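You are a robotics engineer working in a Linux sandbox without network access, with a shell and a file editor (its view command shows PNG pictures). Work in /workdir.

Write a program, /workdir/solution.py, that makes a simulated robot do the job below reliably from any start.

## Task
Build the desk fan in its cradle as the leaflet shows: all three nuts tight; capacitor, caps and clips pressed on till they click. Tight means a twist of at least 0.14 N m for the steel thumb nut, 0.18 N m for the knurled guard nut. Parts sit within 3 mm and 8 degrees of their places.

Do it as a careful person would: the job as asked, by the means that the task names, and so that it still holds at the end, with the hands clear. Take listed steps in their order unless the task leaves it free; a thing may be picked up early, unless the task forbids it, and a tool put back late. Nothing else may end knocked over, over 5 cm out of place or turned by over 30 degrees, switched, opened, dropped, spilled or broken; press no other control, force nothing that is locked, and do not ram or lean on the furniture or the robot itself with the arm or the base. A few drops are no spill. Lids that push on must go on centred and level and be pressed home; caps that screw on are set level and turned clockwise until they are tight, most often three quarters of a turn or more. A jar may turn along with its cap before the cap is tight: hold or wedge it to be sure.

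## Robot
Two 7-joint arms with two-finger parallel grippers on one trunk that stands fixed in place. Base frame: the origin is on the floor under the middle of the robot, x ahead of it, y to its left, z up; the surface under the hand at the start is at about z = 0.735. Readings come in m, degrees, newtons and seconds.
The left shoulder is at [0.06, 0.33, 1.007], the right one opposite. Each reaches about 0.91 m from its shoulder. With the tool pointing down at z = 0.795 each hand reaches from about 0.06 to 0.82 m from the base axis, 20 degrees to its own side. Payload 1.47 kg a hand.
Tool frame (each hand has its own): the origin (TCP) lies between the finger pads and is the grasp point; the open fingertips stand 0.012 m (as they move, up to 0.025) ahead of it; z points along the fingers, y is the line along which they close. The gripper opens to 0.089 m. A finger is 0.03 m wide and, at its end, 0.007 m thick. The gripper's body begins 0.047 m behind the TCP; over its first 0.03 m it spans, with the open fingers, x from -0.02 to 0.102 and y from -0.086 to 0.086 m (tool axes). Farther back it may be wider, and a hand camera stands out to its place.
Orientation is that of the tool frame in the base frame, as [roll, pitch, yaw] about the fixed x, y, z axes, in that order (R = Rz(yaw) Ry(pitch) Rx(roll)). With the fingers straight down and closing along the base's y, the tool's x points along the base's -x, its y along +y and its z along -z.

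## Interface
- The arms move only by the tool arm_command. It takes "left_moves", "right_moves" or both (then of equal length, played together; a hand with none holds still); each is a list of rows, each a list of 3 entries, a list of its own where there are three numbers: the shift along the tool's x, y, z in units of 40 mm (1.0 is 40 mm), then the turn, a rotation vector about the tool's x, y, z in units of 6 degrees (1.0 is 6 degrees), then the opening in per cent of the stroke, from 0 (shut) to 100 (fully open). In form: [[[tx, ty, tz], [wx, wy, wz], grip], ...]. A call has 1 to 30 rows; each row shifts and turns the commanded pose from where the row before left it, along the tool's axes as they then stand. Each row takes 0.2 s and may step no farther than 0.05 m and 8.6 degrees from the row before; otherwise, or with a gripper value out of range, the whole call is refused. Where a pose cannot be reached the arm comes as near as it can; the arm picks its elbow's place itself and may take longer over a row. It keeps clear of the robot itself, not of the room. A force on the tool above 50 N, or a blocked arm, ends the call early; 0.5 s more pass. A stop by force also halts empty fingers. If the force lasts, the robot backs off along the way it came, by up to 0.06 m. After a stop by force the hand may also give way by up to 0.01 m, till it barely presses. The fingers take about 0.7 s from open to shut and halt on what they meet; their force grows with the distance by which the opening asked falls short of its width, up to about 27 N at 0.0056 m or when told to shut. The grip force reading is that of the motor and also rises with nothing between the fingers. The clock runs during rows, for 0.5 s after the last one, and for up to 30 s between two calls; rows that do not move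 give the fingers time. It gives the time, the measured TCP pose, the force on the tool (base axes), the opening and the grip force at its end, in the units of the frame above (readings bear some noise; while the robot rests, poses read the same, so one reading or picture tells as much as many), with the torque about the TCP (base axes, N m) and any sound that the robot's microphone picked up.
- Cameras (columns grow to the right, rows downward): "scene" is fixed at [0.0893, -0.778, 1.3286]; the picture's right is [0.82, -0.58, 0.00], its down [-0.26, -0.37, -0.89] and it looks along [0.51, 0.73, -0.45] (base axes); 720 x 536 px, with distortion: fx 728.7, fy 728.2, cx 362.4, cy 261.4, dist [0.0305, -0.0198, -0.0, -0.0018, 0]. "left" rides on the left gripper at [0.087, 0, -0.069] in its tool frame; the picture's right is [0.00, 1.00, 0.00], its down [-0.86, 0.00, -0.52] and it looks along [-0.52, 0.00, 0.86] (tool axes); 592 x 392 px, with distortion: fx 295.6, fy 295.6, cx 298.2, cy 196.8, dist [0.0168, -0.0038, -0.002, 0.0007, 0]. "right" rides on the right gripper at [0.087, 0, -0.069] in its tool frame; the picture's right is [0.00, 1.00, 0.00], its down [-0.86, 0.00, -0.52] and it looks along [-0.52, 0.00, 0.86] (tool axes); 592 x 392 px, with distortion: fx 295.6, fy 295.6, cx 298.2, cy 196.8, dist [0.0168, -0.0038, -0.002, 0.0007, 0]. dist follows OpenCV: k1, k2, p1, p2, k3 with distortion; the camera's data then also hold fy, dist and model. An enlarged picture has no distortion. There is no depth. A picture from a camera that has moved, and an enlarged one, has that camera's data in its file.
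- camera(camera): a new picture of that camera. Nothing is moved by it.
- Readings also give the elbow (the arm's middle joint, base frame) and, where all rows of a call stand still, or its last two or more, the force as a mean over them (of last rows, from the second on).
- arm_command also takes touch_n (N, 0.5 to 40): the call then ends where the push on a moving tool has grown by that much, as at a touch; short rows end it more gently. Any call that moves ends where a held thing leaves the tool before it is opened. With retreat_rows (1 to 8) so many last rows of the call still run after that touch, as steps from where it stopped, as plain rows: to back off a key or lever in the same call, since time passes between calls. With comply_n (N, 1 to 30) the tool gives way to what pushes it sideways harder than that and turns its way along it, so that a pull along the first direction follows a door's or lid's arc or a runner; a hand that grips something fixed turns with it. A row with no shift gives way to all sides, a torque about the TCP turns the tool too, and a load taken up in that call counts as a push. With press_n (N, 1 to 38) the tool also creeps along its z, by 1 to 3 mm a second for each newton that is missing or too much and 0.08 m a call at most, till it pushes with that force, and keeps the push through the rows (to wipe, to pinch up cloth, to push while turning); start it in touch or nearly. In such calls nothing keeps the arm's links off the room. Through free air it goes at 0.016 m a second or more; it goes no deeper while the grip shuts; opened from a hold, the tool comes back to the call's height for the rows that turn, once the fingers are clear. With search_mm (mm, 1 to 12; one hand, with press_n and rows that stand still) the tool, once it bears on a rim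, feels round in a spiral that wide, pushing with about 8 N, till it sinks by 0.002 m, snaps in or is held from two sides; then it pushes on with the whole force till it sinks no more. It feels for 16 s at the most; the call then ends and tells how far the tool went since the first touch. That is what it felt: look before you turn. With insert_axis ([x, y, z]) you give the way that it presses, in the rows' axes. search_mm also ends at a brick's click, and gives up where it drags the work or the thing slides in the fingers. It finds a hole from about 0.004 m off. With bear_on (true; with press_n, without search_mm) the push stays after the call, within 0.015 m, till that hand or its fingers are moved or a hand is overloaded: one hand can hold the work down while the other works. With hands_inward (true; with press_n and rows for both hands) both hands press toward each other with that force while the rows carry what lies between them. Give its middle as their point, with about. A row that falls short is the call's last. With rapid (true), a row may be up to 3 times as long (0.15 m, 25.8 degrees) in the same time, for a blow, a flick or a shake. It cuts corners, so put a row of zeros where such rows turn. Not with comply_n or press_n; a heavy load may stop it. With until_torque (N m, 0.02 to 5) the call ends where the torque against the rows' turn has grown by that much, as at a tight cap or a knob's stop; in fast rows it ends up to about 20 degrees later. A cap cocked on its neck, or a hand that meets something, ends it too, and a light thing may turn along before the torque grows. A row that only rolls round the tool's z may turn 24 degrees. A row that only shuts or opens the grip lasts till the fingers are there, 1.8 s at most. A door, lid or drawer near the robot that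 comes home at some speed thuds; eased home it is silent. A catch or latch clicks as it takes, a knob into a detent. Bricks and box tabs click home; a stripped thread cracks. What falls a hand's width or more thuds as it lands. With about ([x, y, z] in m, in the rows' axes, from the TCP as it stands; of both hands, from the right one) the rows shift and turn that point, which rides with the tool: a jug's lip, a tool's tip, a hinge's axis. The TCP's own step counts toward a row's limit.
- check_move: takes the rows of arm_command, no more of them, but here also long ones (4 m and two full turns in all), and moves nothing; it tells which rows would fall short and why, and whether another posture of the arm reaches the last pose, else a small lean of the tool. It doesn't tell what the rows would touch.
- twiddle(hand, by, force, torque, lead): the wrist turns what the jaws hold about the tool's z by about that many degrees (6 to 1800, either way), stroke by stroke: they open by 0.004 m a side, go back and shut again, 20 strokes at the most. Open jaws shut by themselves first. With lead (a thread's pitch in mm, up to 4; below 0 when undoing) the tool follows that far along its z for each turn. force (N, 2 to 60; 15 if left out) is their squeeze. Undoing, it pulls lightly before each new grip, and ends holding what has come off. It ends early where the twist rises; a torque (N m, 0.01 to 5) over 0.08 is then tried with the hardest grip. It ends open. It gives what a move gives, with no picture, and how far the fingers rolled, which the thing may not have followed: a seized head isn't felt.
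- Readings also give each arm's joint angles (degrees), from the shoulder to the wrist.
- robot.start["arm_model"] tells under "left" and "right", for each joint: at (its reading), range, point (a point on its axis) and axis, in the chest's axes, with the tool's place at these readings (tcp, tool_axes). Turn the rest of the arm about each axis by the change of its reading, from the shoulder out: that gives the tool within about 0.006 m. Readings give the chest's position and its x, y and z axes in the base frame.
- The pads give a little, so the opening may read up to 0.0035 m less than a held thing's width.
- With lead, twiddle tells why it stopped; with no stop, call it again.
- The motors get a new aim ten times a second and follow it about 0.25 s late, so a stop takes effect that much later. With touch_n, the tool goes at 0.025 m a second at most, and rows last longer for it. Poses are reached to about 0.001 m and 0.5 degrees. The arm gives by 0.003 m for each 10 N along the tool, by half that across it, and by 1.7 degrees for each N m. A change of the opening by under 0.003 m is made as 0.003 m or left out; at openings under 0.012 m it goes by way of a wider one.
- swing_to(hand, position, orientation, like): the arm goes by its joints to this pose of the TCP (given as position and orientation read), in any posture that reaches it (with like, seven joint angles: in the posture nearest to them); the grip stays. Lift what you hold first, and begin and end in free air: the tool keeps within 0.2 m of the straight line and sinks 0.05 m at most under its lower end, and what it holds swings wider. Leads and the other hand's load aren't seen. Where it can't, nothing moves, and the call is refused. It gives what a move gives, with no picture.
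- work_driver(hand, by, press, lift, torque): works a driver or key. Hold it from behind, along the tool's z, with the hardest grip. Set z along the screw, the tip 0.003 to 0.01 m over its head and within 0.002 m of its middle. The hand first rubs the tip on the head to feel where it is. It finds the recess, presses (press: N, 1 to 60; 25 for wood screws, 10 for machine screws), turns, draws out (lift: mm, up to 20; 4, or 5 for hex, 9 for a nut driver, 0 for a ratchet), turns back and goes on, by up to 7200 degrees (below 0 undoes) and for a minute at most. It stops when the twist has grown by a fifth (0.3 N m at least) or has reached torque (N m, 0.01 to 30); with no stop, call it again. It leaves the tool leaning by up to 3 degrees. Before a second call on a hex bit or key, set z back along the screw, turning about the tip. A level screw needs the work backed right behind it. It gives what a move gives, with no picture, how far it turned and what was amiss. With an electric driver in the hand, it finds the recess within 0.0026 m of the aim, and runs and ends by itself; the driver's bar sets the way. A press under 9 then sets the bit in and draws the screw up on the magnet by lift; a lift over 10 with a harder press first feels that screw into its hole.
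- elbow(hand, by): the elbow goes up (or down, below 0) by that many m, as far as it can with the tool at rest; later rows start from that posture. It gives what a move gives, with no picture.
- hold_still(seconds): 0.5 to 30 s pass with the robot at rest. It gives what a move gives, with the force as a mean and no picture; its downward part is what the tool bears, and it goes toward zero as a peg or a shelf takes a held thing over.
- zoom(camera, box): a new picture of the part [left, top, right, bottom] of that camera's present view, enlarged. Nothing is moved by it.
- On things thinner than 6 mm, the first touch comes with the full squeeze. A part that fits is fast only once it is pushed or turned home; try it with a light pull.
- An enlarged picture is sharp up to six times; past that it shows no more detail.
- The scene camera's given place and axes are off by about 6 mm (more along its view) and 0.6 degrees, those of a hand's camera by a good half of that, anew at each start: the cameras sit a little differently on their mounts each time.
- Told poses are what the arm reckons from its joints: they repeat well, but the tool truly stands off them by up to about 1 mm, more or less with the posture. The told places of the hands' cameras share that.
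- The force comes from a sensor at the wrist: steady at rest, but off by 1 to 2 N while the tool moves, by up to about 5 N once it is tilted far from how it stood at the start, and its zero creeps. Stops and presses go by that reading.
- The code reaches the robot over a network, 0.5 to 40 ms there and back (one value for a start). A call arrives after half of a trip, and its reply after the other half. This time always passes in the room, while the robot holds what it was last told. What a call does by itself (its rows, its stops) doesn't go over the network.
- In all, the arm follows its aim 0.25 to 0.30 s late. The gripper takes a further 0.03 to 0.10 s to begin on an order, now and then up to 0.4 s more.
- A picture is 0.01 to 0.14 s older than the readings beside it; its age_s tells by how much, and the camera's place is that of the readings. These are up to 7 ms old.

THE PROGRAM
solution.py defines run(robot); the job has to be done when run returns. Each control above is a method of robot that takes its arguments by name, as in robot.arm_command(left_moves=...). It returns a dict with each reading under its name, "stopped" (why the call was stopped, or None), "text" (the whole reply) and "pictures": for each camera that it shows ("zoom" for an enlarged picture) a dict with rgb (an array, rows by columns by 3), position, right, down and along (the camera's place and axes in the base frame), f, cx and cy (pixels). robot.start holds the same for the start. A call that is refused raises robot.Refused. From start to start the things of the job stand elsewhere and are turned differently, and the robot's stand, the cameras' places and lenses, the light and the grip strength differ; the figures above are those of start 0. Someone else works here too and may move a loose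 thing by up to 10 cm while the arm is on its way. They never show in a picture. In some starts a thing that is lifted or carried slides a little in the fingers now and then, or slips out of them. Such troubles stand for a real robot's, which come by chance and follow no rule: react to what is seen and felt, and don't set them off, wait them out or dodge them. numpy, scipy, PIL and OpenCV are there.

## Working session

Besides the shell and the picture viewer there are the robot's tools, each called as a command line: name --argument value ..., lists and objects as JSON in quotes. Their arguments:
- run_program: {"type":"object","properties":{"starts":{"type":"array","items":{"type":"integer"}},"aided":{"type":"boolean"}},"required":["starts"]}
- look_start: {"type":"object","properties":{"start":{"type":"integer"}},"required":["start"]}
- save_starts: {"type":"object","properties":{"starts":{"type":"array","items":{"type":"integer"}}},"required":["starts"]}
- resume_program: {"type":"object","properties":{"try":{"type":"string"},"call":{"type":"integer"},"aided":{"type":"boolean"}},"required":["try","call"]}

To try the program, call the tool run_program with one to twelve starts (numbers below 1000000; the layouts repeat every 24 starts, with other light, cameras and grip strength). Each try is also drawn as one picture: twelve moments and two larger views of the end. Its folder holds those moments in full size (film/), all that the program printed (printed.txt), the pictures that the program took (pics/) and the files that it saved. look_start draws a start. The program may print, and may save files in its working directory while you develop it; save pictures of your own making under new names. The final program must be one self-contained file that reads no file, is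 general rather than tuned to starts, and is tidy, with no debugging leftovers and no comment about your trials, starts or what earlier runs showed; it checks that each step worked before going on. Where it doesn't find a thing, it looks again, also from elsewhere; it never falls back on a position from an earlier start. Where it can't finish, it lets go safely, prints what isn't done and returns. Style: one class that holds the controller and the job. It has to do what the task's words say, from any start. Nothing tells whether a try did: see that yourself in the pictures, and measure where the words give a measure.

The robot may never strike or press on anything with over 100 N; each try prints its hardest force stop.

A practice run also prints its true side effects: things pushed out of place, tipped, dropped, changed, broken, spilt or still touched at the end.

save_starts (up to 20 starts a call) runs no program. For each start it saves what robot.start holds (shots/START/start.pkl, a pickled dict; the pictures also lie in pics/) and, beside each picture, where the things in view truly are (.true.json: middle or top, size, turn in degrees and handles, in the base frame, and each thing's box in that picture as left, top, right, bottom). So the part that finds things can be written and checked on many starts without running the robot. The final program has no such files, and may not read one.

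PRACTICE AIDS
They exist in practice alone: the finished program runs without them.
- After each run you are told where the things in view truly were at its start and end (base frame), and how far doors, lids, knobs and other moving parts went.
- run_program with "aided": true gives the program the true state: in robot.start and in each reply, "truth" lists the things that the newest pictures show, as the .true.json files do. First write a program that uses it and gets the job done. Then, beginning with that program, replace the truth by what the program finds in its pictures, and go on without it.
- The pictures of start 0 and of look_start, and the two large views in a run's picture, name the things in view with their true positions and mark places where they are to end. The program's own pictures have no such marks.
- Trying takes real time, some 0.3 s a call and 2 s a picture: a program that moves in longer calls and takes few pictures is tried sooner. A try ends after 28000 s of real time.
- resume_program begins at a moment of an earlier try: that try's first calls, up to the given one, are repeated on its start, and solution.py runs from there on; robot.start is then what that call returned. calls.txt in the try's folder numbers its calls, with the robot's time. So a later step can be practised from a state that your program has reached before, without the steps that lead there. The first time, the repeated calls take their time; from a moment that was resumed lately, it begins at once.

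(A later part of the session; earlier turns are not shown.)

```bash
cd /workdir; cat src/d_parts.py src/g_look.py
```

```text
# ---------------------------------------------------------------- the parts

def tube(radius, height, bore, bevel=0.75):
    return solid(lathe([(radius, 0), (radius, height)], bore, bevel))


def cap(radius, shoulder, top_radius, height, bore, *more):
    return solid(lathe([(radius, 0), (radius, shoulder), (top_radius, height)]), hoop(bore, 0), *more)


def cradle_shape():
    studs = [lathe([(5.8, 21.7), (5.8, 41.3), (2.4, 41.3), (2.4, 85.4), (1.4, 87.9)], at=(x, 0)) for x in (-48, 48)]
    screws = [hoop(3.1, 17.1, (x, y)) for x in (-62, 62) for y in (-42, 58)]
    return solid(lathe([(27.7, 16), (27.7, 21.9)]), block(-55.6, 55.6, -7.5, 7.5, 16, 21.7),
                 lathe([(9.5, 21.9), (9.5, 27.3), (8.1, 28.1)]), block(-20.1, 20.1, 38.9, 61.1, 16, 22.5),
                 *studs, *screws, dict(skin=crate(-70, 70, -50, 65, 0, 16), boxes=[(-70, -50, 0, 70, 65, 15.9)]))


def stator_shape():
    body = lathe([(23.7, 0), (25.4, 2), (25.4, 8), (27.9, 8), (27.9, 28), (25.4, 28), (25.4, 34), (23.7, 36)], 20.6)
    ears = [lathe([(8.3, 8), (8.3, 28)], 2.9, 0.8, (x, 0)) for x in (-48, 48)]
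    return solid(body, *ears, *both_ways(26, 44, -6.9, 6.9, 8, 28))


def rotor_shape():
    return solid(lathe([(4, 0), (4, 12), (6, 12), (6, 18), (16.7, 18), (16.7, 20.8), (16.7, 35.5), (16.7, 38.3),
                        (3.9, 38.3), (3.9, 93.3), (3.1, 93.3), (3.1, 118.5), (2, 120)]))


def bell_shape():
    body = lathe([(27.9, 0), (27.9, 5), (12.8, 5), (12.8, 21), (19.6, 21), (19.6, 24), (9, 24), (9, 37.8),
                  (8, 39.3)], 4.2, 0.5)
    ears = [lathe([(8.3, 0), (8.3, 5)], 3.4, 0.6, (x, 0)) for x in (-48, 48)]
    return solid(body, *ears, *both_ways(26, 44, -6.9, 6.9, 0, 5), block(-13.4, 13.4, -6, 6, 24, 26))


def rear_guard_shape():
    pins = [lathe([(2.8, 28.9), (2.8, 42.4), (1.8, 44.4)], at=(x, 0)) for x in (-96, 96)]
    plate = lines(rectangle(-25.1, 25.1, -23.1, 23.1, 2.4) + rectangle(-13.65, 13.65, -9.43, 9.43, 2.4))
    return solid(lathe([(85.4, 17.4), (85.4, 29)], 81.8), plate, *pins, *both_ways(84, 105, -9, 9, 26, 28.9),
                 dict(skin=shell([(10, 0), (25, 0), (50, 4), (74, 11), (83, 19)])))


def front_guard_shape():
    ears = [lathe([(9, 0), (9, 2.7)], 3.5, 0.5, (x, 0)) for x in (-96.2, 96.2)]
    knob = lathe([(23.2, 25.5), (23.2, 28), (13.1, 28), (13.1, 37.2), (12, 38.7)])
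    return solid(lathe([(85.9, 0), (85.9, 9)], 82.2), knob, *ears,
                 dict(skin=shell([(23, 28), (47, 25.5), (74, 18), (84, 9)])))


def propeller_shape():
    outline = np.array([(12, -8.5), (49.5, -28.3), (60, -24.6), (70, -4), (70, 4), (60, 24.6), (49.5, 28.5), (12, 8.5)])
    outline = np.c_[outline, 8.8 - 0.225 * outline[:, 1]]
    inside = np.vstack([(1 - t) * outline[[0, -1]].mean(0) + t * lines(zip(outline, outline[1:]))["points"]
                        for t in np.linspace(0.1, 1, 10)])
    blades = [dict(lines(zip(blade, blade[1:])), skin=inside @ spin.T)
              for spin in (turn(angle * UP) for angle in (0, 120, 240)) for blade in [outline @ spin.T]]
    return solid(lathe([(13.9, 0), (13.9, 18)], 3.1, 0.5), *blades)


STANDING, LYING, UPSIDE_DOWN = (0, 0, 0), (0, 90, 0), (0, 180, 0)


def resting(kind, table, tipped):
    """The pose of a part that lies on the table after a turn."""
    axes = turn(tipped)
    return frame((table - (kind.shape.skin @ axes.T)[:, 2].min()) * UP, axes)


def loose(kind, pose, score):
    """A part that has been seen; it is `ready` once a way from there to its seat is known."""
    return Record(kind=kind, pose=pose, score=score, seated=False, ready=False)


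def distinct(sightings):
    """The best of the sightings at each place, the best first."""
    found = []
    for thing in sorted(sightings, key=lambda thing: -thing.score):
        if all(np.linalg.norm(centre(other) - centre(thing)) > 1.3 * thing.kind.shape.radius for other in found):
            found.append(thing)
    return found


def centre(thing):
    return apply(thing.pose, thing.kind.shape.middle)


def underside(thing):
    return apply(thing.pose, thing.kind.shape.skin)[:, 2].min()


def kind(name, shape, colour, spot, period=0, width=0, band=(0, 0), stem=(), **more):
    """A sort of part, which repeats every `period` degrees round its axis.

    Its colour shows on the circle `spot` (radius, height) and at the heights `stem` on its axis.
    Its edges show with some `clarity`. It is pinched where it is `width` wide, on the `band` of heights, with the
    fingertips at the band's foot and at least `bite` mm of it between the pads.
    """
    spot = MM * (circle(*spot, spacing=8, least=12) if len(spot) == 2 else spot)
    usual = dict(out=0.0, yaws=range(0, 360, 15), tilt=25, count=1, rests=[STANDING], clarity=1.0, bite=4.4)
    return Record(name=name, shape=shape, colour=colour, spot=spot, period=period,
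                  trace=np.vstack([spot, np.outer(stem, MM * UP)]),
                  width=width * MM, band=np.multiply(band, MM), **{**usual, **more})


COLOURS = dict(  # hue (degrees), saturation, value
    steel=((0, 360), (0, 0.2), (0.3, 1)), white=((0, 360), (0, 0.24), (0.55, 1)), black=((0, 360), (0, 0.3), (0, 0.58)),
    grey=((0, 360), (0, 0.25), (0.15, 1)),
    red=((340, 372), (0.4, 1), (0.25, 1)), orange=((12, 34), (0.28, 1), (0.3, 1)), bronze=((20, 54), (0.31, 1), (0.15, 1)),
    wood=((22, 48), (0.2, 0.65), (0.4, 1)), yellow=((43, 66), (0.45, 1), (0.35, 1)),
    green=((95, 150), (0.3, 1), (0.2, 1)), blue=((185, 220), (0.22, 1), (0.4, 1)))

CRADLE = kind("cradle", cradle_shape(), "steel", (19, 21.9), 360)
STAND = kind("wooden stand", tube(22, 16, 4.3, 0), "wood", (14, 16))
BUSH = kind("bronze bush", tube(7, 12, 4.3), "bronze", (5.8, 11.5), 0, 14, (7.3, 12))
RING = kind("oil wick ring", tube(17, 8, 10.9, 0), "yellow", (14, 7), 0, 34, (1.5, 8))
STATOR = kind("stator", stator_shape(), "orange", (23, 35), 180, 55.8, (11, 28))
ROTOR = kind("rotor", rotor_shape(), "grey", (9, 29), 0, 7.6, (66, 92), stem=range(45, 116, 5),
             tilt=61, rests=[STANDING, LYING], clarity=0.65, bite=12)
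COLLAR = kind("thrust collar", tube(9, 10, 4.25), "red", (7, 9), 0, 18, (1.5, 10))
SLEEVE = kind("spacer sleeve", tube(6.3, 12, 3), "black", (4.5, 9), 0, 12.6, (2, 12), count=2)
BELL = kind("end bell", bell_shape(), "steel", (16.5, 23), 180, 18, (27.5, 38))
NUT = kind("thumb nut", solid(lathe([(6, 0), (6, 3), (9.8, 3), (9.8, 12)], 2.9, 0.75)), "steel", (6.7, 11), 0,
           20, (2, 12), tilt=12, count=2)
CAPACITOR = kind("capacitor", solid(block(-17, 17, -8, 8, 0, 26)), "black", crate(-12, 12, -4, 4, 5, 21, 9), 180, 34, (10, 26),
                 yaws=(90, 270), rests=[(90, 0, 0), STANDING])
REAR_GUARD = kind("rear guard", rear_guard_shape(), "white", (19.5, 2), 180, 5, (21, 29), out=83 * MM,
                  clarity=1.2)
GUARD_NUT = kind("guard nut", tube(17.6, 11, 9.4), "white", (13.5, 10), 0, 36, (2, 11), tilt=12)
PROPELLER = kind("propeller", propeller_shape(), "blue", (9, 16), 120, 28, (12.8, 18), bite=3.5)
SPINNER = kind("spinner cap", cap(11, 12.5, 9, 14.7, 3.2), "orange", (6, 10), 0, 22, (3, 12.5))
FRONT_GUARD = kind("front guard", front_guard_shape(), "white", (17, 27), 180, 26.2, (29.5, 37.5), clarity=1.2)
CLIP = kind("guard clip", cap(7.1, 13.4, 5.5, 15.8, 3), "green", (4, 11), 0, 14.2, (4, 13.4), count=2, clarity=0.8)
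BADGE = kind("badge cap", cap(19, 12, 17, 14, 13.3, hoop(11, 14.3)), "blue", (15.5, 12), 0, 38, (2.5, 12))
LOOSE = [REAR_GUARD, FRONT_GUARD, PROPELLER, STATOR, BELL, STAND, BADGE, GUARD_NUT, RING, SPINNER, COLLAR, CLIP,
         ROTOR, BUSH, NUT, CAPACITOR, SLEEVE]


def step(kind, seat, entry, yaw=0, host=CRADLE, release=None, finish=None):
    """One part's place in the cradle. Its base meets its peg or hole on `host` at the height `entry`."""
    return Record(kind=kind, seat=upright(np.multiply(seat, MM), yaw), entry=entry * MM, host=host,
                  release=(release or seat[2]) * MM, finish=finish)


JOB = [
    step(BUSH, (0, 0, 21.5), 28),
    step(RING, (0, 0, 21.5), 34),
    step(STATOR, (0, 0, 32.3), 80),
    step(ROTOR, (0, 0, 21.5), 69),
    step(COLLAR, (0, 0, 60), 142, host=ROTOR, release=73),
    step(SLEEVE, (48, 0, 60.3), 88),
    step(SLEEVE, (-48, 0, 60.3), 88),
    step(BELL, (0, 0, 72.3), 142, host=ROTOR),
    step(NUT, (48, 0, 77.3), 88, release=82, finish=0.14),
    step(NUT, (-48, 0, 77.3), 88, release=82, finish=0.14),
    step(CAPACITOR, (0, 50, 16), 23, release=18, finish="click"),
    step(REAR_GUARD, (0, 0, 96), 142),
    step(GUARD_NUT, (0, 0, 98.5), 142, release=106, finish=0.18),
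    step(PROPELLER, (0, 0, 113), 142, yaw=180, host=ROTOR),
    step(SPINNER, (0, 0, 133), 142, host=PROPELLER, release=134, finish="click"),
    step(FRONT_GUARD, (0, 0, 125.3), 150, host=REAR_GUARD),
    step(CLIP, (96, 0, 129.7), 141, host=REAR_GUARD, release=130.5, finish="click"),
    step(CLIP, (-96, 0, 129.7), 141, host=REAR_GUARD, release=130.5, finish="click"),
    step(BADGE, (0, 0, 154.7), 164, host=FRONT_GUARD, release=156, finish="click"),
]

BOARD = np.array([-70, -50, 0, 70, 65, 16]) * MM

# Room kept free of the hands, in the cradle's frame: the leaflet behind it and the neighbours' things at both sides.
LEAFLET = crate(-215, 215, 0, 0, 0, 290, 10) @ turn([18, 0, 0]).T + [0, -203, 0]
NEIGHBOURS = [(-620, -425, -220, -5, 0, 140), (-620, -440, -5, 150, 0, 40), (412, 640, -20, 210, 0, 30)]
KEEP_OUT = MM * np.vstack([LEAFLET] + [crate(*box, 10) for box in NEIGHBOURS])


def fouls(kind, grip, width, opening):
    """Whether the hand would meet the part elsewhere than with its pads."""
    skin = apply(inverse(grip), kind.shape.skin)
    return (box_distance(hand_boxes(min(opening, width + 2.5 * MM)), skin).min() == 0
            or box_distance(hand_boxes(opening), skin).min() < 0.3 * MM
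            or box_distance(hand_boxes(width)[10:], skin).min() < 3 * MM)


def upended(kind):
    """The half turn that puts a part upside down in its own place."""
    return turned(np.eye(4), UPSIDE_DOWN, kind.shape.middle)


def among(thing, *things):
    return any(thing is other for other in things)


def without(things, *gone):
    return [thing for thing in things if not among(thing, *gone)]


def reversible(kind):
    """Whether a part looks the same upside down."""
    return among(kind, BUSH, RING, STATOR, COLLAR, SLEEVE, CAPACITOR, GUARD_NUT)


def tumbles(kind):
    """The ways in which a part may rest on the bench after a fall."""
    if among(kind, NUT, SPINNER, CLIP, BADGE):
        return [STANDING, LYING, UPSIDE_DOWN]
    if among(kind, BUSH, COLLAR, SLEEVE, GUARD_NUT):
        return [STANDING, LYING]
    return kind.rests + [LYING] * (kind is CAPACITOR)


def attitudes(kind):
    """Turns that cover the ways in which a part may lie on other things."""
    pace = 30 if kind.shape.radius < 0.025 else 15
    most = 45 if kind.shape.radius > 0.065 else 90 if reversible(kind) or kind is ROTOR else 180
    return [turn(tilt * heading(side)) @ turn(yaw * UP) for tilt in range(0, most + 1, pace)
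            for side in np.linspace(0, 360, int(1 + 359 * np.sin(np.radians(tilt)) / pace), endpoint=False)
            for yaw in range(0, kind.period or 1, 30)]


def holds(kind, final, tipped):
    """Where a part can be pinched: each hold's frame in the part, width, band of heights, tilts and cost.

    Only the first does for the final place. A part that is `tipped` over may be taken from its base or by its ends.
    """
    tilts = [tilt for tilt in range(-96, 97, 12) if not final or abs(tilt) <= kind.tilt]
    across, height = 2 * kind.shape.skin[:, 0].max(), 2 * kind.shape.middle[2]
    found = [(np.eye(4), kind.width, kind.band, tilts, 0)]
    if final:
        return found
    if kind is ROTOR:
        return found + [(frame(0.028 * UP, turn(rest)), across, (-0.01, 0.01), tilts, -3) for rest in (STANDING, UPSIDE_DOWN)]
    if kind is CAPACITOR:
        found.append((upright((0, 0, 0), 90), 16 * MM, kind.band, tilts, 2))
    if tipped:
        found += [(upended(kind) @ place, *rest) for place, *rest in found]
    if tipped and LYING in tumbles(kind):
        found += [(frame(kind.shape.middle, turn([side, 0, 0])), height, (2 * MM - across / 2, across / 2),
                   tilts if kind.period else [0], 3) for side in (-90, 90)]
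    return found


def pinches(kind, final, tipped):
    """Ways to pinch a part, the soundest first. Each has tool poses in the part's frame, one for each side."""
    ways, spins = [], np.array([upright((0, 0, 0), yaw) for yaw in kind.yaws])
    for place, width, (low, high), tilts, usual in holds(kind, final, tipped):
        floors = {low} if final or low > 0.011 else {low, low + 3 * MM, 1.5 * MM, -4 * MM, -9 * MM}
        for tilt, offset, floor, out in product(tilts, (0, -4, 4, -8, 8, -12, 12), floors, {kind.out, -kind.out}):
            axes, tip = tool_axes(0, tilt), tip_reach(width)
            grip = frame((offset * MM, out, floor + PAD * abs(axes[2, 0])) - tip * axes[:, 2], axes)
            line = apply(inverse(grip), np.outer(np.arange(max(floor, min(low, 0)), high, 0.5 * MM), UP))
            contact = np.sum((np.abs(line[:, 0]) < PAD - 3.5 * MM + 2 * MM * (not final)) & (line[:, 2] < tip)) / 2
            if contact >= kind.bite * (1 if final else 0.65):
                cost = usual + abs(tilt) / 12 + abs(offset) / 6 + 12 / contact + 6 * (contact < kind.bite) + (floor != low)
                ways.append(Record(cost=cost, tilt=tilt, offset=offset, floor=floor, width=width,
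                                   grips=spins @ place @ grip))
    return sorted(ways, key=lambda way: way.cost)

    # ------------------------------------------------------------ looking

    def picture(self, hand, box):
        shot = self.robot.zoom(camera=hand, box=[int(side) for side in box])["pictures"]["zoom"]
        told = shifted(camera_pose(shot), self.offset[hand])
        self.tool[hand] = told @ inverse(CAMERA)
        picture = develop(shot, hand, self.tool[hand], self.width(hand), white_balance(self.lens[hand]))
        picture.told = told
        picture.pose = picture.told @ self.mount[hand]
        return picture

    def look(self, hand, point, radius):
        """An enlarged picture of all that lies within a radius of a point."""
        lens = self.lens[hand]
        local = apply(inverse(self.tool[hand] @ CAMERA @ self.mount[hand]), point)
        size = np.array(lens["rgb"].shape[1::-1])
        half = np.minimum(max(1.15 * lens["f"] * radius / local[2], 33) * np.array([1.25, 1]), size / 2)
        middle = np.clip(local[:2] / local[2] * lens["f"] + (lens["cx"], lens["cy"]), half, size - half)
        return self.picture(hand, np.round(np.r_[middle - half, middle + half]))

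    def look_at(self, hand, kind, pose):
        return self.look(hand, apply(pose, kind.shape.middle), max(kind.shape.radius + 0.01, 0.03))

    def survey(self, places):
        """Pictures from high above places on the bench."""
        pictures, axes = [], tool_axes(0, -20)
        for hand in HANDS:
            for x, y in places:
                goal = frame((x, y, self.table + 0.4) - axes @ CAMERA[:3, 3], axes)
                if (y >= 0) != (hand == "left") or self.posture(hand, goal) is None:
                    continue
                if self.cradle:
                    self.go_looking(hand, goal)
                else:
                    self.swing(hand, goal)
                pictures += [self.picture(hand, (left, 0, left + 300, 250)) for left in (30, 262)]
            if not self.cradle:
                self.park(hand)
        return pictures

    def circle_round(self, middle, radius):
        """Pictures, from several sides, of all that lies within a radius of a point."""
        def viewpoints(hand):
            outward = bearing(middle - self.shoulder[hand])
            for azimuth in (-150, -75, 0, 75, 150):
                tools = (facing(middle, outward + azimuth, *view) for view in product((8, -10, -31), (0.25, 0.32)))
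                yield from islice((tool for tool in tools if self.can_hover(hand, tool)), 1)

        tours = {hand: list(viewpoints(hand)) for hand in HANDS if SIDE[hand] * middle[1] > -0.08}
        hand = max(tours, key=lambda hand: (len(tours[hand]), hand == self.working))
        tools = tours[hand][::1 if wrist_turn(self.shoulder[hand], self.aim[hand]) < 0 else -1]
        return [self.look(self.go_looking(hand, tool), middle, radius) for tool in tools]

    def can_hover(self, hand, tool):
        return self.posture(hand, tool) is not None and not self.lifts(hand, [tool])[0]

    def go_looking(self, hand, tool):
        self.take_turn(hand)
        self.opening[hand] = STROKE
        self.travel(hand, tool)
        return hand

    def on_bench(self, points):
        if not self.cradle:
            return 0.35 < points[0] < 0.85 and abs(points[1]) < 0.3
        x, y, _ = apply(inverse(self.cradle.pose), points).T / MM
        taken = np.any([(x0 < x) & (x < x1) & (y0 < y) & (y < y1) for x0, x1, y0, y1, _, _ in NEIGHBOURS], axis=0)
        return (x > -520) & (x < 390) & (y > np.where(abs(x) < 220, -200, -300)) & (y < 390) & ~taken

    def find(self, pictures, kind):
        """The things of a kind that rest on the bench apart from the known ones, the likeliest first."""
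        tree, sightings = cKDTree(self.cloud(self.things)), []

        def free(picture, point):
            sight = point + np.outer(np.linspace(-0.1, 0.4, 70), picture.pose[:3, 3] - point)
            return self.on_bench(point) and tree.query(sight, distance_upper_bound=5 * MM)[0].min() > 5 * MM

        for picture, rest in product(pictures, kind.rests):
            for pose in search(picture, kind, resting(kind, self.table, rest), lambda point: free(picture, point)):
                pose, score, seen = likeness(picture, kind, pose, self.things)
                if score * seen > 0.25 and free(picture, apply(pose, kind.spot).mean(0)):
                    sightings.append(loose(kind, pose, score * seen))
        sightings = sorted(sightings, key=lambda thing: -thing.score)[:14]
        for thing in sightings:
            thing.score = agreement(pictures, thing, self.things)
        return distinct(sightings)

    def likely_places(self, pictures, kind, most, near):
        """Where on the bench, or on anything on it, the pictures hint at a part; `near` is a point and a radius."""
        tree, reach = cKDTree(self.cloud(self.things)), min(kind.shape.radius, 0.04)
        pace = max(3 * MM, reach / 5)
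        ground = apply(self.cradle.pose, list(product(np.arange(-0.52, 0.39, pace), np.arange(-0.3, 0.39, pace), [0])))
        ground = ground[self.on_bench(ground) & (np.linalg.norm((ground - near[0])[:, :2], axis=1) < near[1])]
        beside = cKDTree(tree.data[:, :2]).query(ground[:, :2], distance_upper_bound=reach)[0] < reach
        points = np.vstack([ground[beside | (height < reach)] + height * UP for height in np.arange(5 * MM, 0.19, pace)])
        gaps = tree.query(points, distance_upper_bound=reach + pace)[0]
        points = points[(gaps > 4 * MM) & (np.minimum(gaps, points[:, 2] - self.table) < reach + pace)]
        votes, places = colour_votes(pictures, kind, points, self.things), []
        while len(places) < most and votes.max(initial=0) > 0.08:
            places.append(points[votes.argmax()])
            votes[np.linalg.norm(points - places[-1], axis=1) < 1.2 * reach] = 0
        return places

    def hunt(self, pictures, kind, places):
        """Fits a part, fallen any way up, near each of the places and on its peg; the likeliest come first."""
        spot, pace = kind.spot.mean(0), max(2.5 * MM, kind.shape.radius / 11)
        reach = min(kind.shape.radius, 0.025)
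        grid = pace * np.array(list(product(range(-int(reach / pace), int(reach / pace) + 1), repeat=3)))
        grid, trials = grid[np.linalg.norm(grid, axis=1) <= reach], []
        for place in places:
            over_board = box_distance(BOARD[None], apply(inverse(self.cradle.pose), [place]) * (1, 1, 0))[0] == 0
            rests = [upright((0, 0, 0), yaw) @ resting(kind, self.table + BOARD[5] * over_board, rest)
                     for rest in tumbles(kind) for yaw in range(0, 360 if 90 in rest else kind.period or 1, 15)]
            rests = [shifted(rest, (place - apply(rest, spot)) * (1, 1, 0)) for rest in rests]
            trials.append((rests, grid[grid[:, 2] == 0], [4, 4, 0.5, 0, 0, 15], 0.04))
            trials.append(([frame(place - axes @ spot, axes) for axes in attitudes(kind)], grid, [4, 4, 4, 20, 20, 20], 0))
        step = self.steps_left()[0]
        if step.kind is kind:
            ends = [np.eye(4), upended(kind)][:1 + (UPSIDE_DOWN in tumbles(kind))]
            seeds = [self.seat(step) @ upright((0, 0, 0), yaw) @ end
                     for end in ends for yaw in (range(0, 120, 8) if kind is PROPELLER else [0])]
            heights = np.arange(0, step.entry - step.seat[2, 3] + 3 * MM, 2 * MM)
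            trials.append((seeds, np.outer(heights, UP), [1, 1, 3, 4, 4, 4], 0.04))
        found = []
        for seeds, offsets, freedom, bonus in trials:
            others = self.others(Record(pose=seeds[0]))
            views = [picture for picture in pictures if in_view(picture, apply(seeds[0], [spot]))[0]]
            for seed in best_seeds(views, kind, seeds, offsets, 0.6 * pace)[:4 * bool(views)]:
                pose, support = fit(views, kind.shape, seed, freedom, 1.1 * pace / MM, others)
                room = 1 if freedom[0] == 1 else self.room(kind, pose, others)
                found.append(loose(kind, pose, room * merit(views, kind, pose, support, others) + bonus))
        return distinct(thing for thing in found if not self.known(thing))

    def room(self, kind, pose, others):
        """One where a part would be clear of the bench and of the other things, less where it would be in them."""
        skin = apply(pose, kind.shape.skin)
        sunk = [inside(other.kind.shape, apply(inverse(other.pose), skin)) for other in others]
        return 1 - 3 * np.any(sunk + [skin[:, 2] < self.table - 2 * MM], axis=0).mean()

    def known(self, thing):
        """Whether a sighting is just one of the known things over again."""
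        return any(np.linalg.norm(centre(other) - centre(thing)) < 0.6 * min(other.kind.shape.radius, thing.kind.shape.radius)
                   for other in self.things if other.kind is thing.kind or not other.seated)

    def sightings(self, kind, pictures, lost):
        """Close looks at where a part might be: first by the pictures at hand, then by new ones of all the bench."""
        tried, radius = [np.zeros(3)], kind.shape.radius
        for views in (None, *VIEWS)[not pictures:]:
            pictures = self.survey(views) if views else pictures
            near = (centre(lost), 0.15) if lost and not views else (centre(self.cradle), 1.0)
            places = self.likely_places(pictures, kind, 6 if radius < 0.03 else 2, near)
            for guess in distinct(self.find(pictures, kind) + self.hunt(pictures, kind, places))[:3]:
                if guess.score > 0.2 and np.linalg.norm(tried - centre(guess), axis=1).min() > 0.008:
                    tried.append(centre(guess))
                    close = self.circle_round(centre(guess), max(radius + 0.012, 0.03))
                    places = [apply(guess.pose, kind.spot).mean(0)]
                    places += self.likely_places(close, kind, 1, (centre(guess), radius + 0.02))
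                    for thing in self.hunt(close, kind, places)[:1]:
                        self.read_label(close, thing)
                        yield thing

    def retrieve(self, kind, pictures, lost=None):
        """Looks for a part that has fallen or been moved, till it is sure of it or has looked everywhere."""
        best = Record(score=0.3)
        for thing in self.sightings(kind, pictures, lost):
            best = max(best, thing, key=lambda thing: thing.score)
            if best.score > 0.42:
                break
        if best.score > 0.3:
            self.things.append(best)

    def calibrate(self, hand):
        """Looks at the cradle from all round, to learn how the camera sits and where this arm has the cradle."""
        middle, pictures = apply(self.cradle.pose, (0, 0, 0.035)), []
        outward = bearing(middle - self.shoulder[hand])
        for azimuth, tilt in ((-140, -15), (-80, 8), (-40, -31), (0, 8), (40, -31), (80, 8), (140, -15)):
            tool = facing(middle, outward + azimuth, tilt, 0.25)
            if self.can_hover(hand, tool):
                pictures.append(self.look(self.go_looking(hand, tool), middle, 0.08))
        pose = self.cradle.pose
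        for reach in (9, 3):
            pose, support = fit(pictures, CRADLE.shape, pose, [9, 9, 3, 0, 0, 2], reach, mount_freedom=[4] * 3 + [0.4] * 3)
        if support < 0.3:
            raise RuntimeError(f"the {hand} camera could not be calibrated on the cradle")
        self.mount[hand] = inverse(pictures[0].told) @ pictures[0].pose
        return pose

    def get_bearings(self):
        """Finds the cradle, makes both arms agree on its place, and finds the parts."""
        for hand in HANDS:
            self.park(hand)
        pictures = self.survey(VIEWS[0])
        found = self.find(pictures, CRADLE) or self.find(self.survey(VIEWS[1]), CRADLE)
        if not found:
            raise RuntimeError("the cradle was not found")
        self.cradle = found[0]
        self.cradle.seated, self.things = True, [self.cradle]
        seen = {hand: self.calibrate(hand) for hand in HANDS}
        self.cradle.pose = shifted(seen["left"], (seen["right"] - seen["left"])[:3, 3] / 2)
        self.table = self.cradle.pose[2, 3]
        for hand in HANDS:
            self.offset[hand] = (self.cradle.pose - seen[hand])[:3, 3]
            self.aim[hand] = shifted(self.aim[hand], self.offset[hand])
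        self.note(self.reading)
        for picture in pictures:
            picture.pose = shifted(picture.told, self.offset[picture.hand]) @ self.mount[picture.hand]
        self.take_stock(pictures)

    def take_stock(self, pictures):
        """Finds all of the parts."""
        for kind in LOOSE:
            self.things += self.find(pictures, kind)[:kind.count]
        for thing in self.things:
            if thing.kind is CAPACITOR:
                self.read_label(self.circle_round(centre(thing), 0.03), thing)
        for kind in (kind for kind in LOOSE if kind is not STAND):
            for _ in range(kind.count - sum(thing.kind is kind for thing in self.things)):
                self.retrieve(kind, pictures)

    def measure_twist(self):
        """Measures how far the rear guard has turned within the play of its key."""
        guard = self.seated(REAR_GUARD)
        pictures = self.circle_round(centre(guard), 0.115)
        fits = [fit(pictures, REAR_GUARD.shape, guard.pose @ upright((0, 0, 0), yaw), [1, 1, 2, 0, 0, 3], 3, self.others(guard))
                for yaw in range(-9, 10, 3)]
        yaw = bearing(max(fits, key=lambda result: result[1])[0][:3, 0])
        guard.pose = upright(guard.pose[:3, 3], yaw)
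        self.twist = wrap(yaw - bearing(self.cradle.pose[:3, 0]), 180)

    def missing(self, pictures, thing):
        """Whether a loose thing is gone from its place in the pictures that should show it."""
        others, shape = self.others(thing), thing.kind.shape
        views = [picture for picture in pictures if in_view(picture, apply(thing.pose, shape.points), others).mean() > 0.8]
        supports = [fit([view], shape, thing.pose, [2, 2, 0.5, 0, 0, 2], 2.5, others)[1] for view in views]
        return len(views) > 1 and max(supports) < 0.38 * thing.kind.clarity

    def read_label(self, pictures, thing):
        """Tells the capacitor's top from its bottom by the lettering."""
        if thing.kind is CAPACITOR:
            poses = thing.pose, thing.pose @ upended(CAPACITOR)
            thing.pose = max(poses, key=lambda pose: lettering(pictures, pose, self.others(thing)))
```

```bash
cd /workdir; cat src/h_plan.py src/i_job.py
```

```text
    # ------------------------------------------------------------ planning

    def strain(self, hand, tools, rise):
        """What each tool pose, and the one `rise` above it, asks of an arm; infinite where out of reach."""
        shoulder = self.shoulder[hand]
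        length = np.maximum(stretch(shoulder, tools), stretch(shoulder, shifted(tools, rise * UP)))
        twist = np.abs(wrap(bearing(tools[:, :3, 1]) + 90 - bearing(wrist_line(shoulder, tools))))
        across = np.maximum(-SIDE[hand] * tools[:, 1, 3], 0)
        fine = ((length < ARM_LENGTH) & (twist < 163) & (across < 0.22)
                & (np.abs(tools[:, 2, 1]) < 0.2) & (tools[:, 2, 2] < -0.45))
        return np.where(fine, np.maximum(length - 0.6, 0) * 30 + (twist / 160) ** 2 + 5 * across, np.inf)

    def crowding(self, tool, width, opening, cloud):
        """What it costs to come down to a pose among the obstacles; infinite where the hand would touch them."""
        boxes = np.vstack([hand_boxes(width)[:2], hand_boxes(opening)])
        middles, halves = apply(tool, boxes[:, :3] + boxes[:, 3:]) / 2 + tool[:3, 3] / 2, (boxes[:, 3:] - boxes[:, :3]) / 2
        low, high = (middles + sign * halves @ np.abs(tool[:3, :3].T) for sign in (-1, 1))
        if low[:4, 2].min() < self.table + MM or low[4:, 2].min() < self.table + 4 * MM:
            return np.inf
        cloud = cloud[np.all((cloud > low.min(0) - 0.007) & (cloud < high.max(0) + 0.007), axis=1)]
        gaps = np.full(len(boxes), 0.01)
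        for rise in (0, 0.015, 0.04, 0.08):
            cloud = cloud[cloud[:, 2] > low[:, 2].min() + rise - 0.007]
            gaps = np.minimum(gaps, box_distance(boxes, apply(inverse(tool), cloud - rise * UP)))
            if gaps[:4].min() < 0.6 * MM or gaps[4:].min() < 2 * MM:
                return np.inf
        return (max(5 * MM - gaps[:4].min(), 0) + max(7 * MM - gaps[4:].min(), 0)) / (2 * MM)

    def plan(self, thing, start, goal, scene, rise=None):
        """The cheapest way to take a thing from one pose to another among the things of a scene, or None.

        With `rise` the goal is its final place, which it has to enter from that much higher.
        """
        kind, cloud, best = thing.kind, self.obstacles(scene, thing), Record(cost=np.inf)
        clouds = [cloud[np.linalg.norm(cloud - pose[:3, 3], axis=1) < 0.3] for pose in (start, goal)]
        matching = np.subtract.outer(kind.yaws, kind.yaws) % (kind.period or 1) == 0
        limit = np.inf
        for way in pinches(kind, rise is not None, slant(start) > 45):
            if way.cost > min(best.cost, limit):
                break
            tools = start @ way.grips, goal @ way.grips
            corners = tools[1][:, 2, 3] + tools[1][:, 2, 2] * tip_reach(way.width) - PAD * np.abs(tools[1][:, 2, 0])
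            fall = np.maximum(self.table + 1.5 * MM - corners, 0)
            tools[1][:, 2, 3] += fall
            falling = np.where(fall < 0.011, fall / MM, np.inf)
            strains = {hand: (self.strain(hand, tools[0], HOVER), self.strain(hand, tools[1], rise or 0.03) + falling)
                       for hand in HANDS}
            for gap in (5 * MM, 2.5 * MM):
                opening = way.width + 2 * gap

                @cache
                def crowd(side, index):
                    cost = self.crowding(tools[side][index], way.width, opening, clouds[side])
                    return np.inf if cost == np.inf or not side and fouls(kind, way.grips[index], way.width, opening) else cost

                for hand, (taking, placing) in strains.items():
                    costs = np.add.outer(taking, placing) + way.cost + (gap < 4 * MM) + 0.3 * (hand != self.working)
                    for cost, a, b in sorted((costs[a, b], a, b) for a, b in np.argwhere(matching & (costs < best.cost))):
                        cost += crowd(0, a) if cost < best.cost else 0
                        cost += crowd(1, b) if cost < best.cost else 0
                        if cost < best.cost and all(self.posture(hand, tool) is not None for tool in (tools[0][a], tools[1][b])):
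                            best = Record(cost=cost, hand=hand, way=way, grip=way.grips[a], opening=opening,
                                          goal=tools[1][b] @ inverse(way.grips[a]))
                            limit = min(limit, max(way.cost + 2.5, cost - 6))
        return best if best.cost < np.inf else None

    def seat(self, step):
        """Where a step's part belongs; what goes on the rear guard's pins follows that guard's twist."""
        return self.cradle.pose @ upright((0, 0, 0), self.twist * (step.host is REAR_GUARD)) @ step.seat

    def plan_step(self, step, thing, start, scene):
        goal = shifted(self.seat(step), (step.release - step.seat[2, 3]) * UP)
        return self.plan(thing, start, goal, scene, step.entry - step.release + CLEARANCE)

    def free_spots(self, thing):
        """Places well within reach, and clear of the finished fan, where a thing can be set down; the best first."""
        fan = Record(kind=REAR_GUARD, pose=self.cradle.pose)
        tree = cKDTree(self.obstacles(self.things + [fan], thing)[:, :2])
        spots = np.array(list(product(np.arange(0.37, 0.66, 0.02), np.arange(-0.34, 0.35, 0.02))))
        room = np.minimum(tree.query(spots)[0] - thing.kind.shape.radius, 0.06)
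        merit = room - 0.05 * np.linalg.norm(spots - (0.48, thing.pose[1, 3] / 2), axis=1)
        return [np.r_[spots[k], 0] for k in np.argsort(-merit)[:24:8] if room[k] > 0.005]

    def plan_relay(self, step, thing, now, then):
        """A way to set a thing down where it can later be taken to its seat, or else where it can be stood up."""
        kind, spots = thing.kind, self.free_spots(thing)
        if not self.plan(thing, thing.pose, thing.pose, now):
            return None
        stand = [(STANDING, yaw) for yaw in ((90, 0, 45, 135) if kind.period else (0,))]
        lie = [(way_up, yaw) for way_up in tumbles(kind) if 90 in way_up for yaw in range(0, 360, 45)]
        stand = stand if kind is not ROTOR and slant(thing.pose) < 135 else []
        lie = lie if kind is ROTOR or slant(thing.pose) > 45 else []
        for spot, (way_up, yaw) in [*product(spots, stand), *product(spots[:2], lie)]:
            rest = upright(spot, yaw) @ resting(kind, self.table, way_up)
            rest = shifted(rest, (spot - apply(rest, kind.shape.middle)) * (1, 1, 0))
            if way_up is STANDING or kind is ROTOR:
                onward = self.plan_step(step, thing, rest, then)
            else:
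                onward = self.plan(thing, rest, upright(spot + self.table * UP, yaw), now)
            plan = onward and self.plan(thing, thing.pose, rest, now)
            if plan:
                return plan
        return None

    def part_for(self, step, scene):
        """The loose part for a step; of two, the one that is on its peg or else lies on that side."""
        side = self.cradle.pose[:2, :2] @ step.seat[:2, 3]
        spare = [thing for thing in scene if thing.kind is step.kind and not thing.seated]
        return max(spare, key=lambda thing: (self.depth(step, thing) < 1, thing.pose[:2, 3] @ side), default=None)

    def depth(self, step, thing):
        """How far a thing that is squarely on a step's peg has still to go down; infinite where it is not on it."""
        off = inverse(self.seat(step)) @ thing.pose
        turned_by = abs(wrap(bearing(off[:3, 0]), 180)) * (thing.kind.period == 180)
        square = np.linalg.norm(off[:2, 3]) < 2.5 * MM and slant(off) < 6 and turned_by < 6
        return off[2, 3] if square and off[2, 3] < step.entry - step.seat[2, 3] else np.inf

    def steps_left(self):
        return JOB[sum(thing.seated for thing in self.things if thing is not self.cradle):]

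    def foresee(self):
        """Each step that is left, with its part and with the things as they will stand by then."""
        scene = self.things
        for step in self.steps_left():
            thing = self.part_for(step, scene)
            if thing:
                yield step, thing, scene
            scene = without(scene, thing) + [Record(kind=step.kind, pose=self.seat(step), seated=True)]

    # ------------------------------------------------------------ taking and placing

    def others(self, thing):
        return [other for other in self.things
                if other is not thing and np.linalg.norm((other.pose - thing.pose)[:3, 3]) < 0.22]

    def seated(self, kind):
        return next(thing for thing in self.things if thing.kind is kind and thing.seated)

    def refit(self, pictures, thing, freedom, reach, least=0.32, **options):
        """Measures a thing anew, close to where it was; tells whether the pictures show it there."""
        others = self.others(thing)
        pose, support = fit(pictures, thing.kind.shape, thing.pose, freedom, reach, others, **options)
        shown = support / thing.kind.clarity > least - 0.15 * colour_share(pictures, thing.kind, pose, others)
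        if shown:
            thing.pose = pose
        return shown

    def take(self, thing, plan):
        """Grips a thing as planned, after a close look at it."""
        hand, kind = plan.hand, thing.kind
        self.take_turn(hand)
        self.opening[hand] = min(plan.opening + 0.02, STROKE)
        self.travel(hand, shifted(thing.pose @ plan.grip, HOVER * UP))
        self.errand = thing
        level = [3, 3, 0.5, 0, 0, 3 * (kind.period > 0 or 45 < slant(thing.pose) < 135)]
        if not self.refit([self.look_at(hand, kind, thing.pose)], thing, level, 4):
            raise RuntimeError(f"the {kind.name} is not where it was")
        self.opening[hand] = plan.opening
        self.move(hand, shifted(thing.pose @ plan.grip, 0.018 * UP), step=0.012)
        self.aim[hand] = self.tool[hand]
        if self.move(hand, thing.pose @ plan.grip, step=0.005, touch_n=6):
            raise RuntimeError(f"the fingers met something on the way to the {kind.name}")
        if self.off(hand, thing.pose @ plan.grip) > 3.5 * MM:
            raise RuntimeError(f"the arm fell short of the {kind.name}")
        if not self.refit([self.look_at(hand, kind, thing.pose)], thing, level, 1.5):
            raise RuntimeError(f"the {kind.name} is not between the fingers")
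        self.play(hand, [0.0])
        gap = underside(thing) - self.table
        thing.overrated = gap if gap < 3.5 * MM else 0
        thing.held, thing.width, thing.support = inverse(self.tool[hand]) @ thing.pose, self.width(hand), 0.5
        if not -4.5 * MM < thing.width - plan.way.width < 2 * MM:
            self.play(hand, [plan.opening])
            raise RuntimeError(f"the fingers did not close on the {kind.name}")
        self.load[hand] = thing

    def lift(self, hand):
        """Lifts the load; a rotor that was lying gets room to swing down."""
        load = self.load[hand]
        self.rise(hand, 0.02, step=0.007)
        if load.kind is ROTOR and slant(load.pose) > 45 and load.width < 0.02:
            self.move(hand, self.within_reach(hand, shifted(self.aim[hand], 0.06 * UP), ARM_LENGTH), step=0.02)
        self.weigh_up(hand)

    def weigh_up(self, hand):
        """Measures how the load sits in the fingers."""
        thing = self.load[hand]
        picture = self.look_at(hand, thing.kind, self.tool[hand] @ thing.held)
        tool = picture.tool
        thing.pose = tool @ thing.held
        axes, pivot = tool[:3, :3], apply(tool, (0, 0, 0.02))
        pose, support = fit([picture], thing.kind.shape, thing.pose, [0.6, 1, 0.6, 0.7, 1.5, 1], 2, axes=axes, pivot=pivot)
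        slides = list(product((0, -4, 4), (0, 5), (0, -10, 10)))
        if thing.kind is ROTOR:
            slides += [(0, 0, pitch) for pitch in range(-65, 66, 6)]
        if thing.kind is ROTOR or support < min(thing.support - 0.1, 0.45):
            for x, z, pitch in slides:
                start = shifted(turned(thing.pose, pitch * axes[:, 1], pivot), axes @ (x, 0, z) * MM)
                trial = fit([picture], thing.kind.shape, start, [2, 1, 3, 2, 6, 5], 5, axes=axes, pivot=pivot)
                if trial[1] > support + 0.03:
                    pose, support = trial
        if support > 0.25:
            thing.pose, thing.held, thing.support = pose, inverse(tool) @ pose, support

    def tool_for(self, hand, goal):
        """The tool pose that brings the load to a pose."""
        return goal @ inverse(self.load[hand].held)

    def height(self, hand):
        """How high the base of the load is above the bench."""
        load = self.load[hand]
        return (self.tool[hand] @ load.held)[2, 3] - load.overrated - self.table

    def let_go(self, hand, opening):
        self.load[hand] = None
        self.play(hand, [opening])

    def set_down(self, hand, goal, opening):
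        """Sets the load down on the bench."""
        thing = self.load[hand]
        self.travel(hand, shifted(self.tool_for(hand, goal), 0.014 * UP))
        self.weigh_up(hand)
        self.move(hand, shifted(self.tool_for(hand, goal), -1 * MM * UP), step=0.003, touch_n=3)
        self.let_go(hand, opening)
        thing.pose = shifted(goal, (centre(thing) - apply(goal, thing.kind.shape.middle)) * (1, 1, 0))
        thing.pose[2, 3] -= underside(thing) - self.table
        self.rise(hand, HOVER)
        if not self.refit([self.look_at(hand, thing.kind, thing.pose)], thing, [3, 3, 0.5, 0, 0, 3], 3):
            raise RuntimeError(f"the {thing.kind.name} did not stay as it was set down")
        self.errand = None

    def sight(self, hand, step):
        """How the part that carries the peg or hole stands off its due place, as this camera has it from here."""
        host = self.seated(step.host)
        mouth = apply(self.seat(step), (step.entry - step.seat[2, 3]) * UP)
        picture = self.look(hand, mouth, max(step.kind.shape.radius + 0.015, 0.05))
        play = [1, 1, 0] if host.kind is ROTOR else [0, 0, 0.3 if host is self.cradle else 1.5]
        pose, support = fit([picture], host.kind.shape, host.pose, [1, 1, 0.4] + play, 3, self.others(host),
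                            pivot=host.pose[:3, 3])
        return pose @ inverse(host.pose) if support > 0.25 else np.eye(4)

    def lower(self, step, plan):
        """Brings the load over its peg or hole and lowers it till it bears."""
        hand, drift = plan.hand, np.eye(4)

        def at(height):
            level = self.table + height + self.load[hand].overrated
            place = np.r_[apply(drift, np.r_[plan.goal[:2, 3], level])[:2], level]
            return self.tool_for(hand, frame(place, turn(bearing(drift[:3, 0]) * UP) @ plan.goal[:3, :3]))

        self.travel(hand, at(step.entry + CLEARANCE))
        self.weigh_up(hand)
        drift = self.sight(hand, step)
        self.move(hand, at(step.entry + 0.011))
        if not self.move(hand, at(step.entry + 4 * MM), step=2 * MM, touch_n=5):
            self.aim[hand] = self.tool[hand]
            heights = np.linspace(step.entry + 4 * MM, step.release - 3 * MM, int((step.entry - step.release) / 0.004) + 4)
            self.play(hand, [at(height) for height in heights[1:]], touch_n=6)

    def insert(self, step, plan):
        """Takes the load to its seat, feeling for the way in where it catches."""
        hand, self.clicked = plan.hand, False
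        on_peg = self.depth(step, self.load[hand]) < np.inf
        if not on_peg:
            self.lift(hand)
        for attempt in range(3 + on_peg):
            if attempt or not on_peg:
                self.lower(step, plan)
            if self.height(hand) > step.release + 2.5 * MM:
                self.press(hand, 8, search_mm=3)
            if self.height(hand) < step.release + 2.5 * MM:
                return
            self.rise(hand, step.entry + CLEARANCE - self.height(hand), step=0.008)
        raise RuntimeError(f"the {step.kind.name} would not go home")

    def press(self, hand, force, rows=2, **options):
        """Presses straight down."""
        self.play(hand, [self.aim[hand]] * rows, press_n=force, insert_axis=(-self.aim[hand][2, :3]).tolist(), **options)

    def click_home(self, step, hand):
        for force in (10, 15, 20, 26, 32):
            if not self.clicked:
                self.press(hand, force, rows=5)
        if not self.clicked:
            raise RuntimeError(f"the {step.kind.name} did not click")

    def screw(self, step, hand):
        """Turns a nut down in strokes of the wrist that keep the fingers' links off the rotor's shaft.

        The pads slip on a nut not far above its due torque, so the last strokes ask for less and less of a margin.
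        """
        kind, seat, shoulder = step.kind, self.seat(step), self.shoulder[hand]
        tips = seat[:3, 3] + 5 * MM * UP
        grips = [frame(tips + tip_reach(kind.width) * UP, seat[:3, :3] @ tool_axes(side)) for side in (0, 180)]
        middle = min(grips, key=lambda grip: abs(wrist_turn(shoulder, grip)))
        leaning = np.degrees(max(stretch(shoulder, middle) - ARM_LENGTH + 0.01, 0) / WRIST_BACK)
        middle = turned(middle, leaning * heading(bearing(wrist_line(shoulder, middle)) - 90), tips)
        opening = kind.width + 5 * MM

        def stroke(start, end, pace):
            return [middle @ upright((0, 0, 0), angle) for angle in np.linspace(start, end, int(abs(end - start) / pace) + 2)]

        def angle():
            return bearing((inverse(middle) @ self.aim[hand])[:3, 0])

        def regrip():
            self.play(hand, [opening] + stroke(angle(), -65, 23)[1:] + [0.0])
            if self.width(hand) < kind.width - 4.5 * MM:
                raise RuntimeError(f"the {kind.name} is not on its thread")

        self.load[hand] = None
        self.play(hand, [opening] + self.line(hand, self.aim[hand], middle, step=0.005))
        self.aim[hand] = shifted(self.aim[hand], (self.tool[hand] - self.aim[hand])[:3, 3] / 2)
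        for _ in range(32):
            regrip()
            if self.play(hand, stroke(-65, 65, 23)[1:], until_torque=0.11):
                for margin in (1.4, 1.3, 1.2, 1.1):
                    regrip()
                    if self.play(hand, stroke(-65, 35, 4)[1:], until_torque=margin * step.finish):
                        return self.play(hand, [opening] + stroke(angle(), 0, 23)[1:])
        raise RuntimeError(f"the {kind.name} does not get tight")

    # ------------------------------------------------------------ the job

    def relay(self, thing, plan):
        self.take(thing, plan)
        self.lift(plan.hand)
        self.set_down(plan.hand, plan.goal, plan.opening)

    def lay_out(self):
        """Moves the parts that could not be taken to their seats when their turn comes, while there is still room."""
        for step, thing, scene in self.foresee():
            for _ in range(4):
                thing.ready = thing.ready or self.plan_step(step, thing, thing.pose, scene) is not None
                plan = None if thing.ready else self.plan_relay(step, thing, self.things, scene)
                if plan is None:
                    break
                self.relay(thing, plan)

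    def make_room(self, step, thing):
        """Moves away a part that keeps the hand from a thing."""
        tree, rest = cKDTree(apply(thing.pose, thing.kind.shape.skin)), self.things
        near = [(tree.query(apply(other.pose, other.kind.shape.skin))[0].min(), later, other, scene)
                for later, other, scene in self.foresee() if other is not thing]
        for _, later, other, scene in sorted(near, key=lambda entry: entry[0])[:3]:
            rest = without(rest, other)
            if self.plan_step(step, thing, thing.pose, rest) or self.plan_relay(step, thing, rest, rest):
                plan = self.plan_relay(later, other, self.things, scene)
                if plan:
                    return self.relay(other, plan)
        self.errand = thing
        raise RuntimeError(f"there is no room to take the {thing.kind.name}")

    def prepare(self, step):
        """A step's part and the plan for it, after moving whatever has to be moved first."""
        for _ in range(5):
            self.lay_out()
            thing = self.part_for(step, self.things)
            if thing is None:
                raise RuntimeError(f"the {step.kind.name} was not found")
            plan = self.plan_step(step, thing, thing.pose, self.things)
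            if plan:
                return thing, plan
            if not thing.ready:
                self.make_room(step, thing)
            thing.ready = False
        raise RuntimeError(f"there is no way to take the {step.kind.name} to its seat")

    def fit_part(self, step):
        """Takes a step's part to its seat, makes it fast, and looks whether it sits there."""
        kind, thing = step.kind, self.part_for(step, self.things)
        if thing and (not step.finish or self.secured is step) and self.depth(step, thing) < SEATED:
            return self.book(step, thing)
        if kind is FRONT_GUARD:
            self.measure_twist()
        thing, plan = self.prepare(step)
        hand = plan.hand
        self.take(thing, plan)
        self.insert(step, plan)
        if step.finish == "click":
            self.click_home(step, hand)
        if step.finish in (None, "click"):
            self.let_go(hand, plan.opening)
        else:
            self.screw(step, hand)
        self.secured = step
        self.rise(hand, 0.05)
        thing.pose = shifted(plan.goal, (step.seat[2, 3] - step.release) * UP)
        picture = self.look_at(hand, kind, thing.pose)
        if (not self.refit([picture], thing, [0.6, 0.6, 3, 2, 2, 2], 3, least=0.43, pivot=thing.pose[:3, 3])
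                or self.depth(step, thing) > SEATED):
            raise RuntimeError(f"the {kind.name} is not seen on its seat")
        self.book(step, thing)

    def book(self, step, thing):
        """Counts a part as fitted."""
        thing.pose = upright(self.seat(step)[:3, 3], bearing(thing.pose[:3, 0]))
        thing.seated, self.errand = True, None

    def empty_hand(self):
        """Sets down what the working hand still holds, and lifts the hand clear."""
        hand = self.working
        if hand is None:
            return
        thing = self.load[hand]
        if not thing and self.opening[hand] == 0 and self.width(hand) > 2 * MM:
            self.play(hand, [self.width(hand) + 6 * MM])
        self.rise(hand, 0.05)
        if thing:
            foot = np.r_[centre(thing)[:2], underside(thing) - self.table]
            goals = [shifted(thing.pose, spot - foot) for spot in self.free_spots(thing)]
            goal = min(goals, key=lambda goal: self.strain(hand, self.tool_for(hand, goal)[None], HOVER)[0])
            self.set_down(hand, goal, thing.width + 0.01)

    def recover(self, step):
        """After a setback: empties the hand, and finds the part that was being handled and any that it has moved."""
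        self.empty_hand()
        lost = self.errand
        if lost:
            self.things = without(self.things, lost)
            pictures = self.circle_round(np.r_[centre(lost)[:2], (self.table + centre(lost)[2]) / 2], 0.13)
            moved = [thing for thing in self.things if not thing.seated and self.missing(pictures, thing)]
            self.things, self.errand = without(self.things, *moved), None
            for thing in [lost] + moved:
                self.retrieve(thing.kind, pictures, thing)
        elif not self.part_for(step, self.things):
            self.retrieve(step.kind, [])

    def persist(self, step):
        """Does a step, with new tries after setbacks."""
        for attempt in range(8):
            try:
                if attempt:
                    self.recover(step)
                return self.fit_part(step)
            except RuntimeError as setback:
                print(f"Setback: {setback}.")
        raise RuntimeError(f"the {step.kind.name} could not be fitted")

    def build(self):
        try:
            self.get_bearings()
            for step in JOB:
                self.persist(step)
            print("The fan is built.")
        except (RuntimeError, self.robot.Refused) as failure:
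            print(f"Stopped: {failure}. Not fitted:", ", ".join(step.kind.name for step in self.steps_left()))
        try:
            self.empty_hand()
            if self.working:
                self.park(self.working)
        except (RuntimeError, self.robot.Refused) as failure:
            print(f"The hand could not be parked: {failure}.")


def run(robot):
    FanBuilder(robot).build()
```

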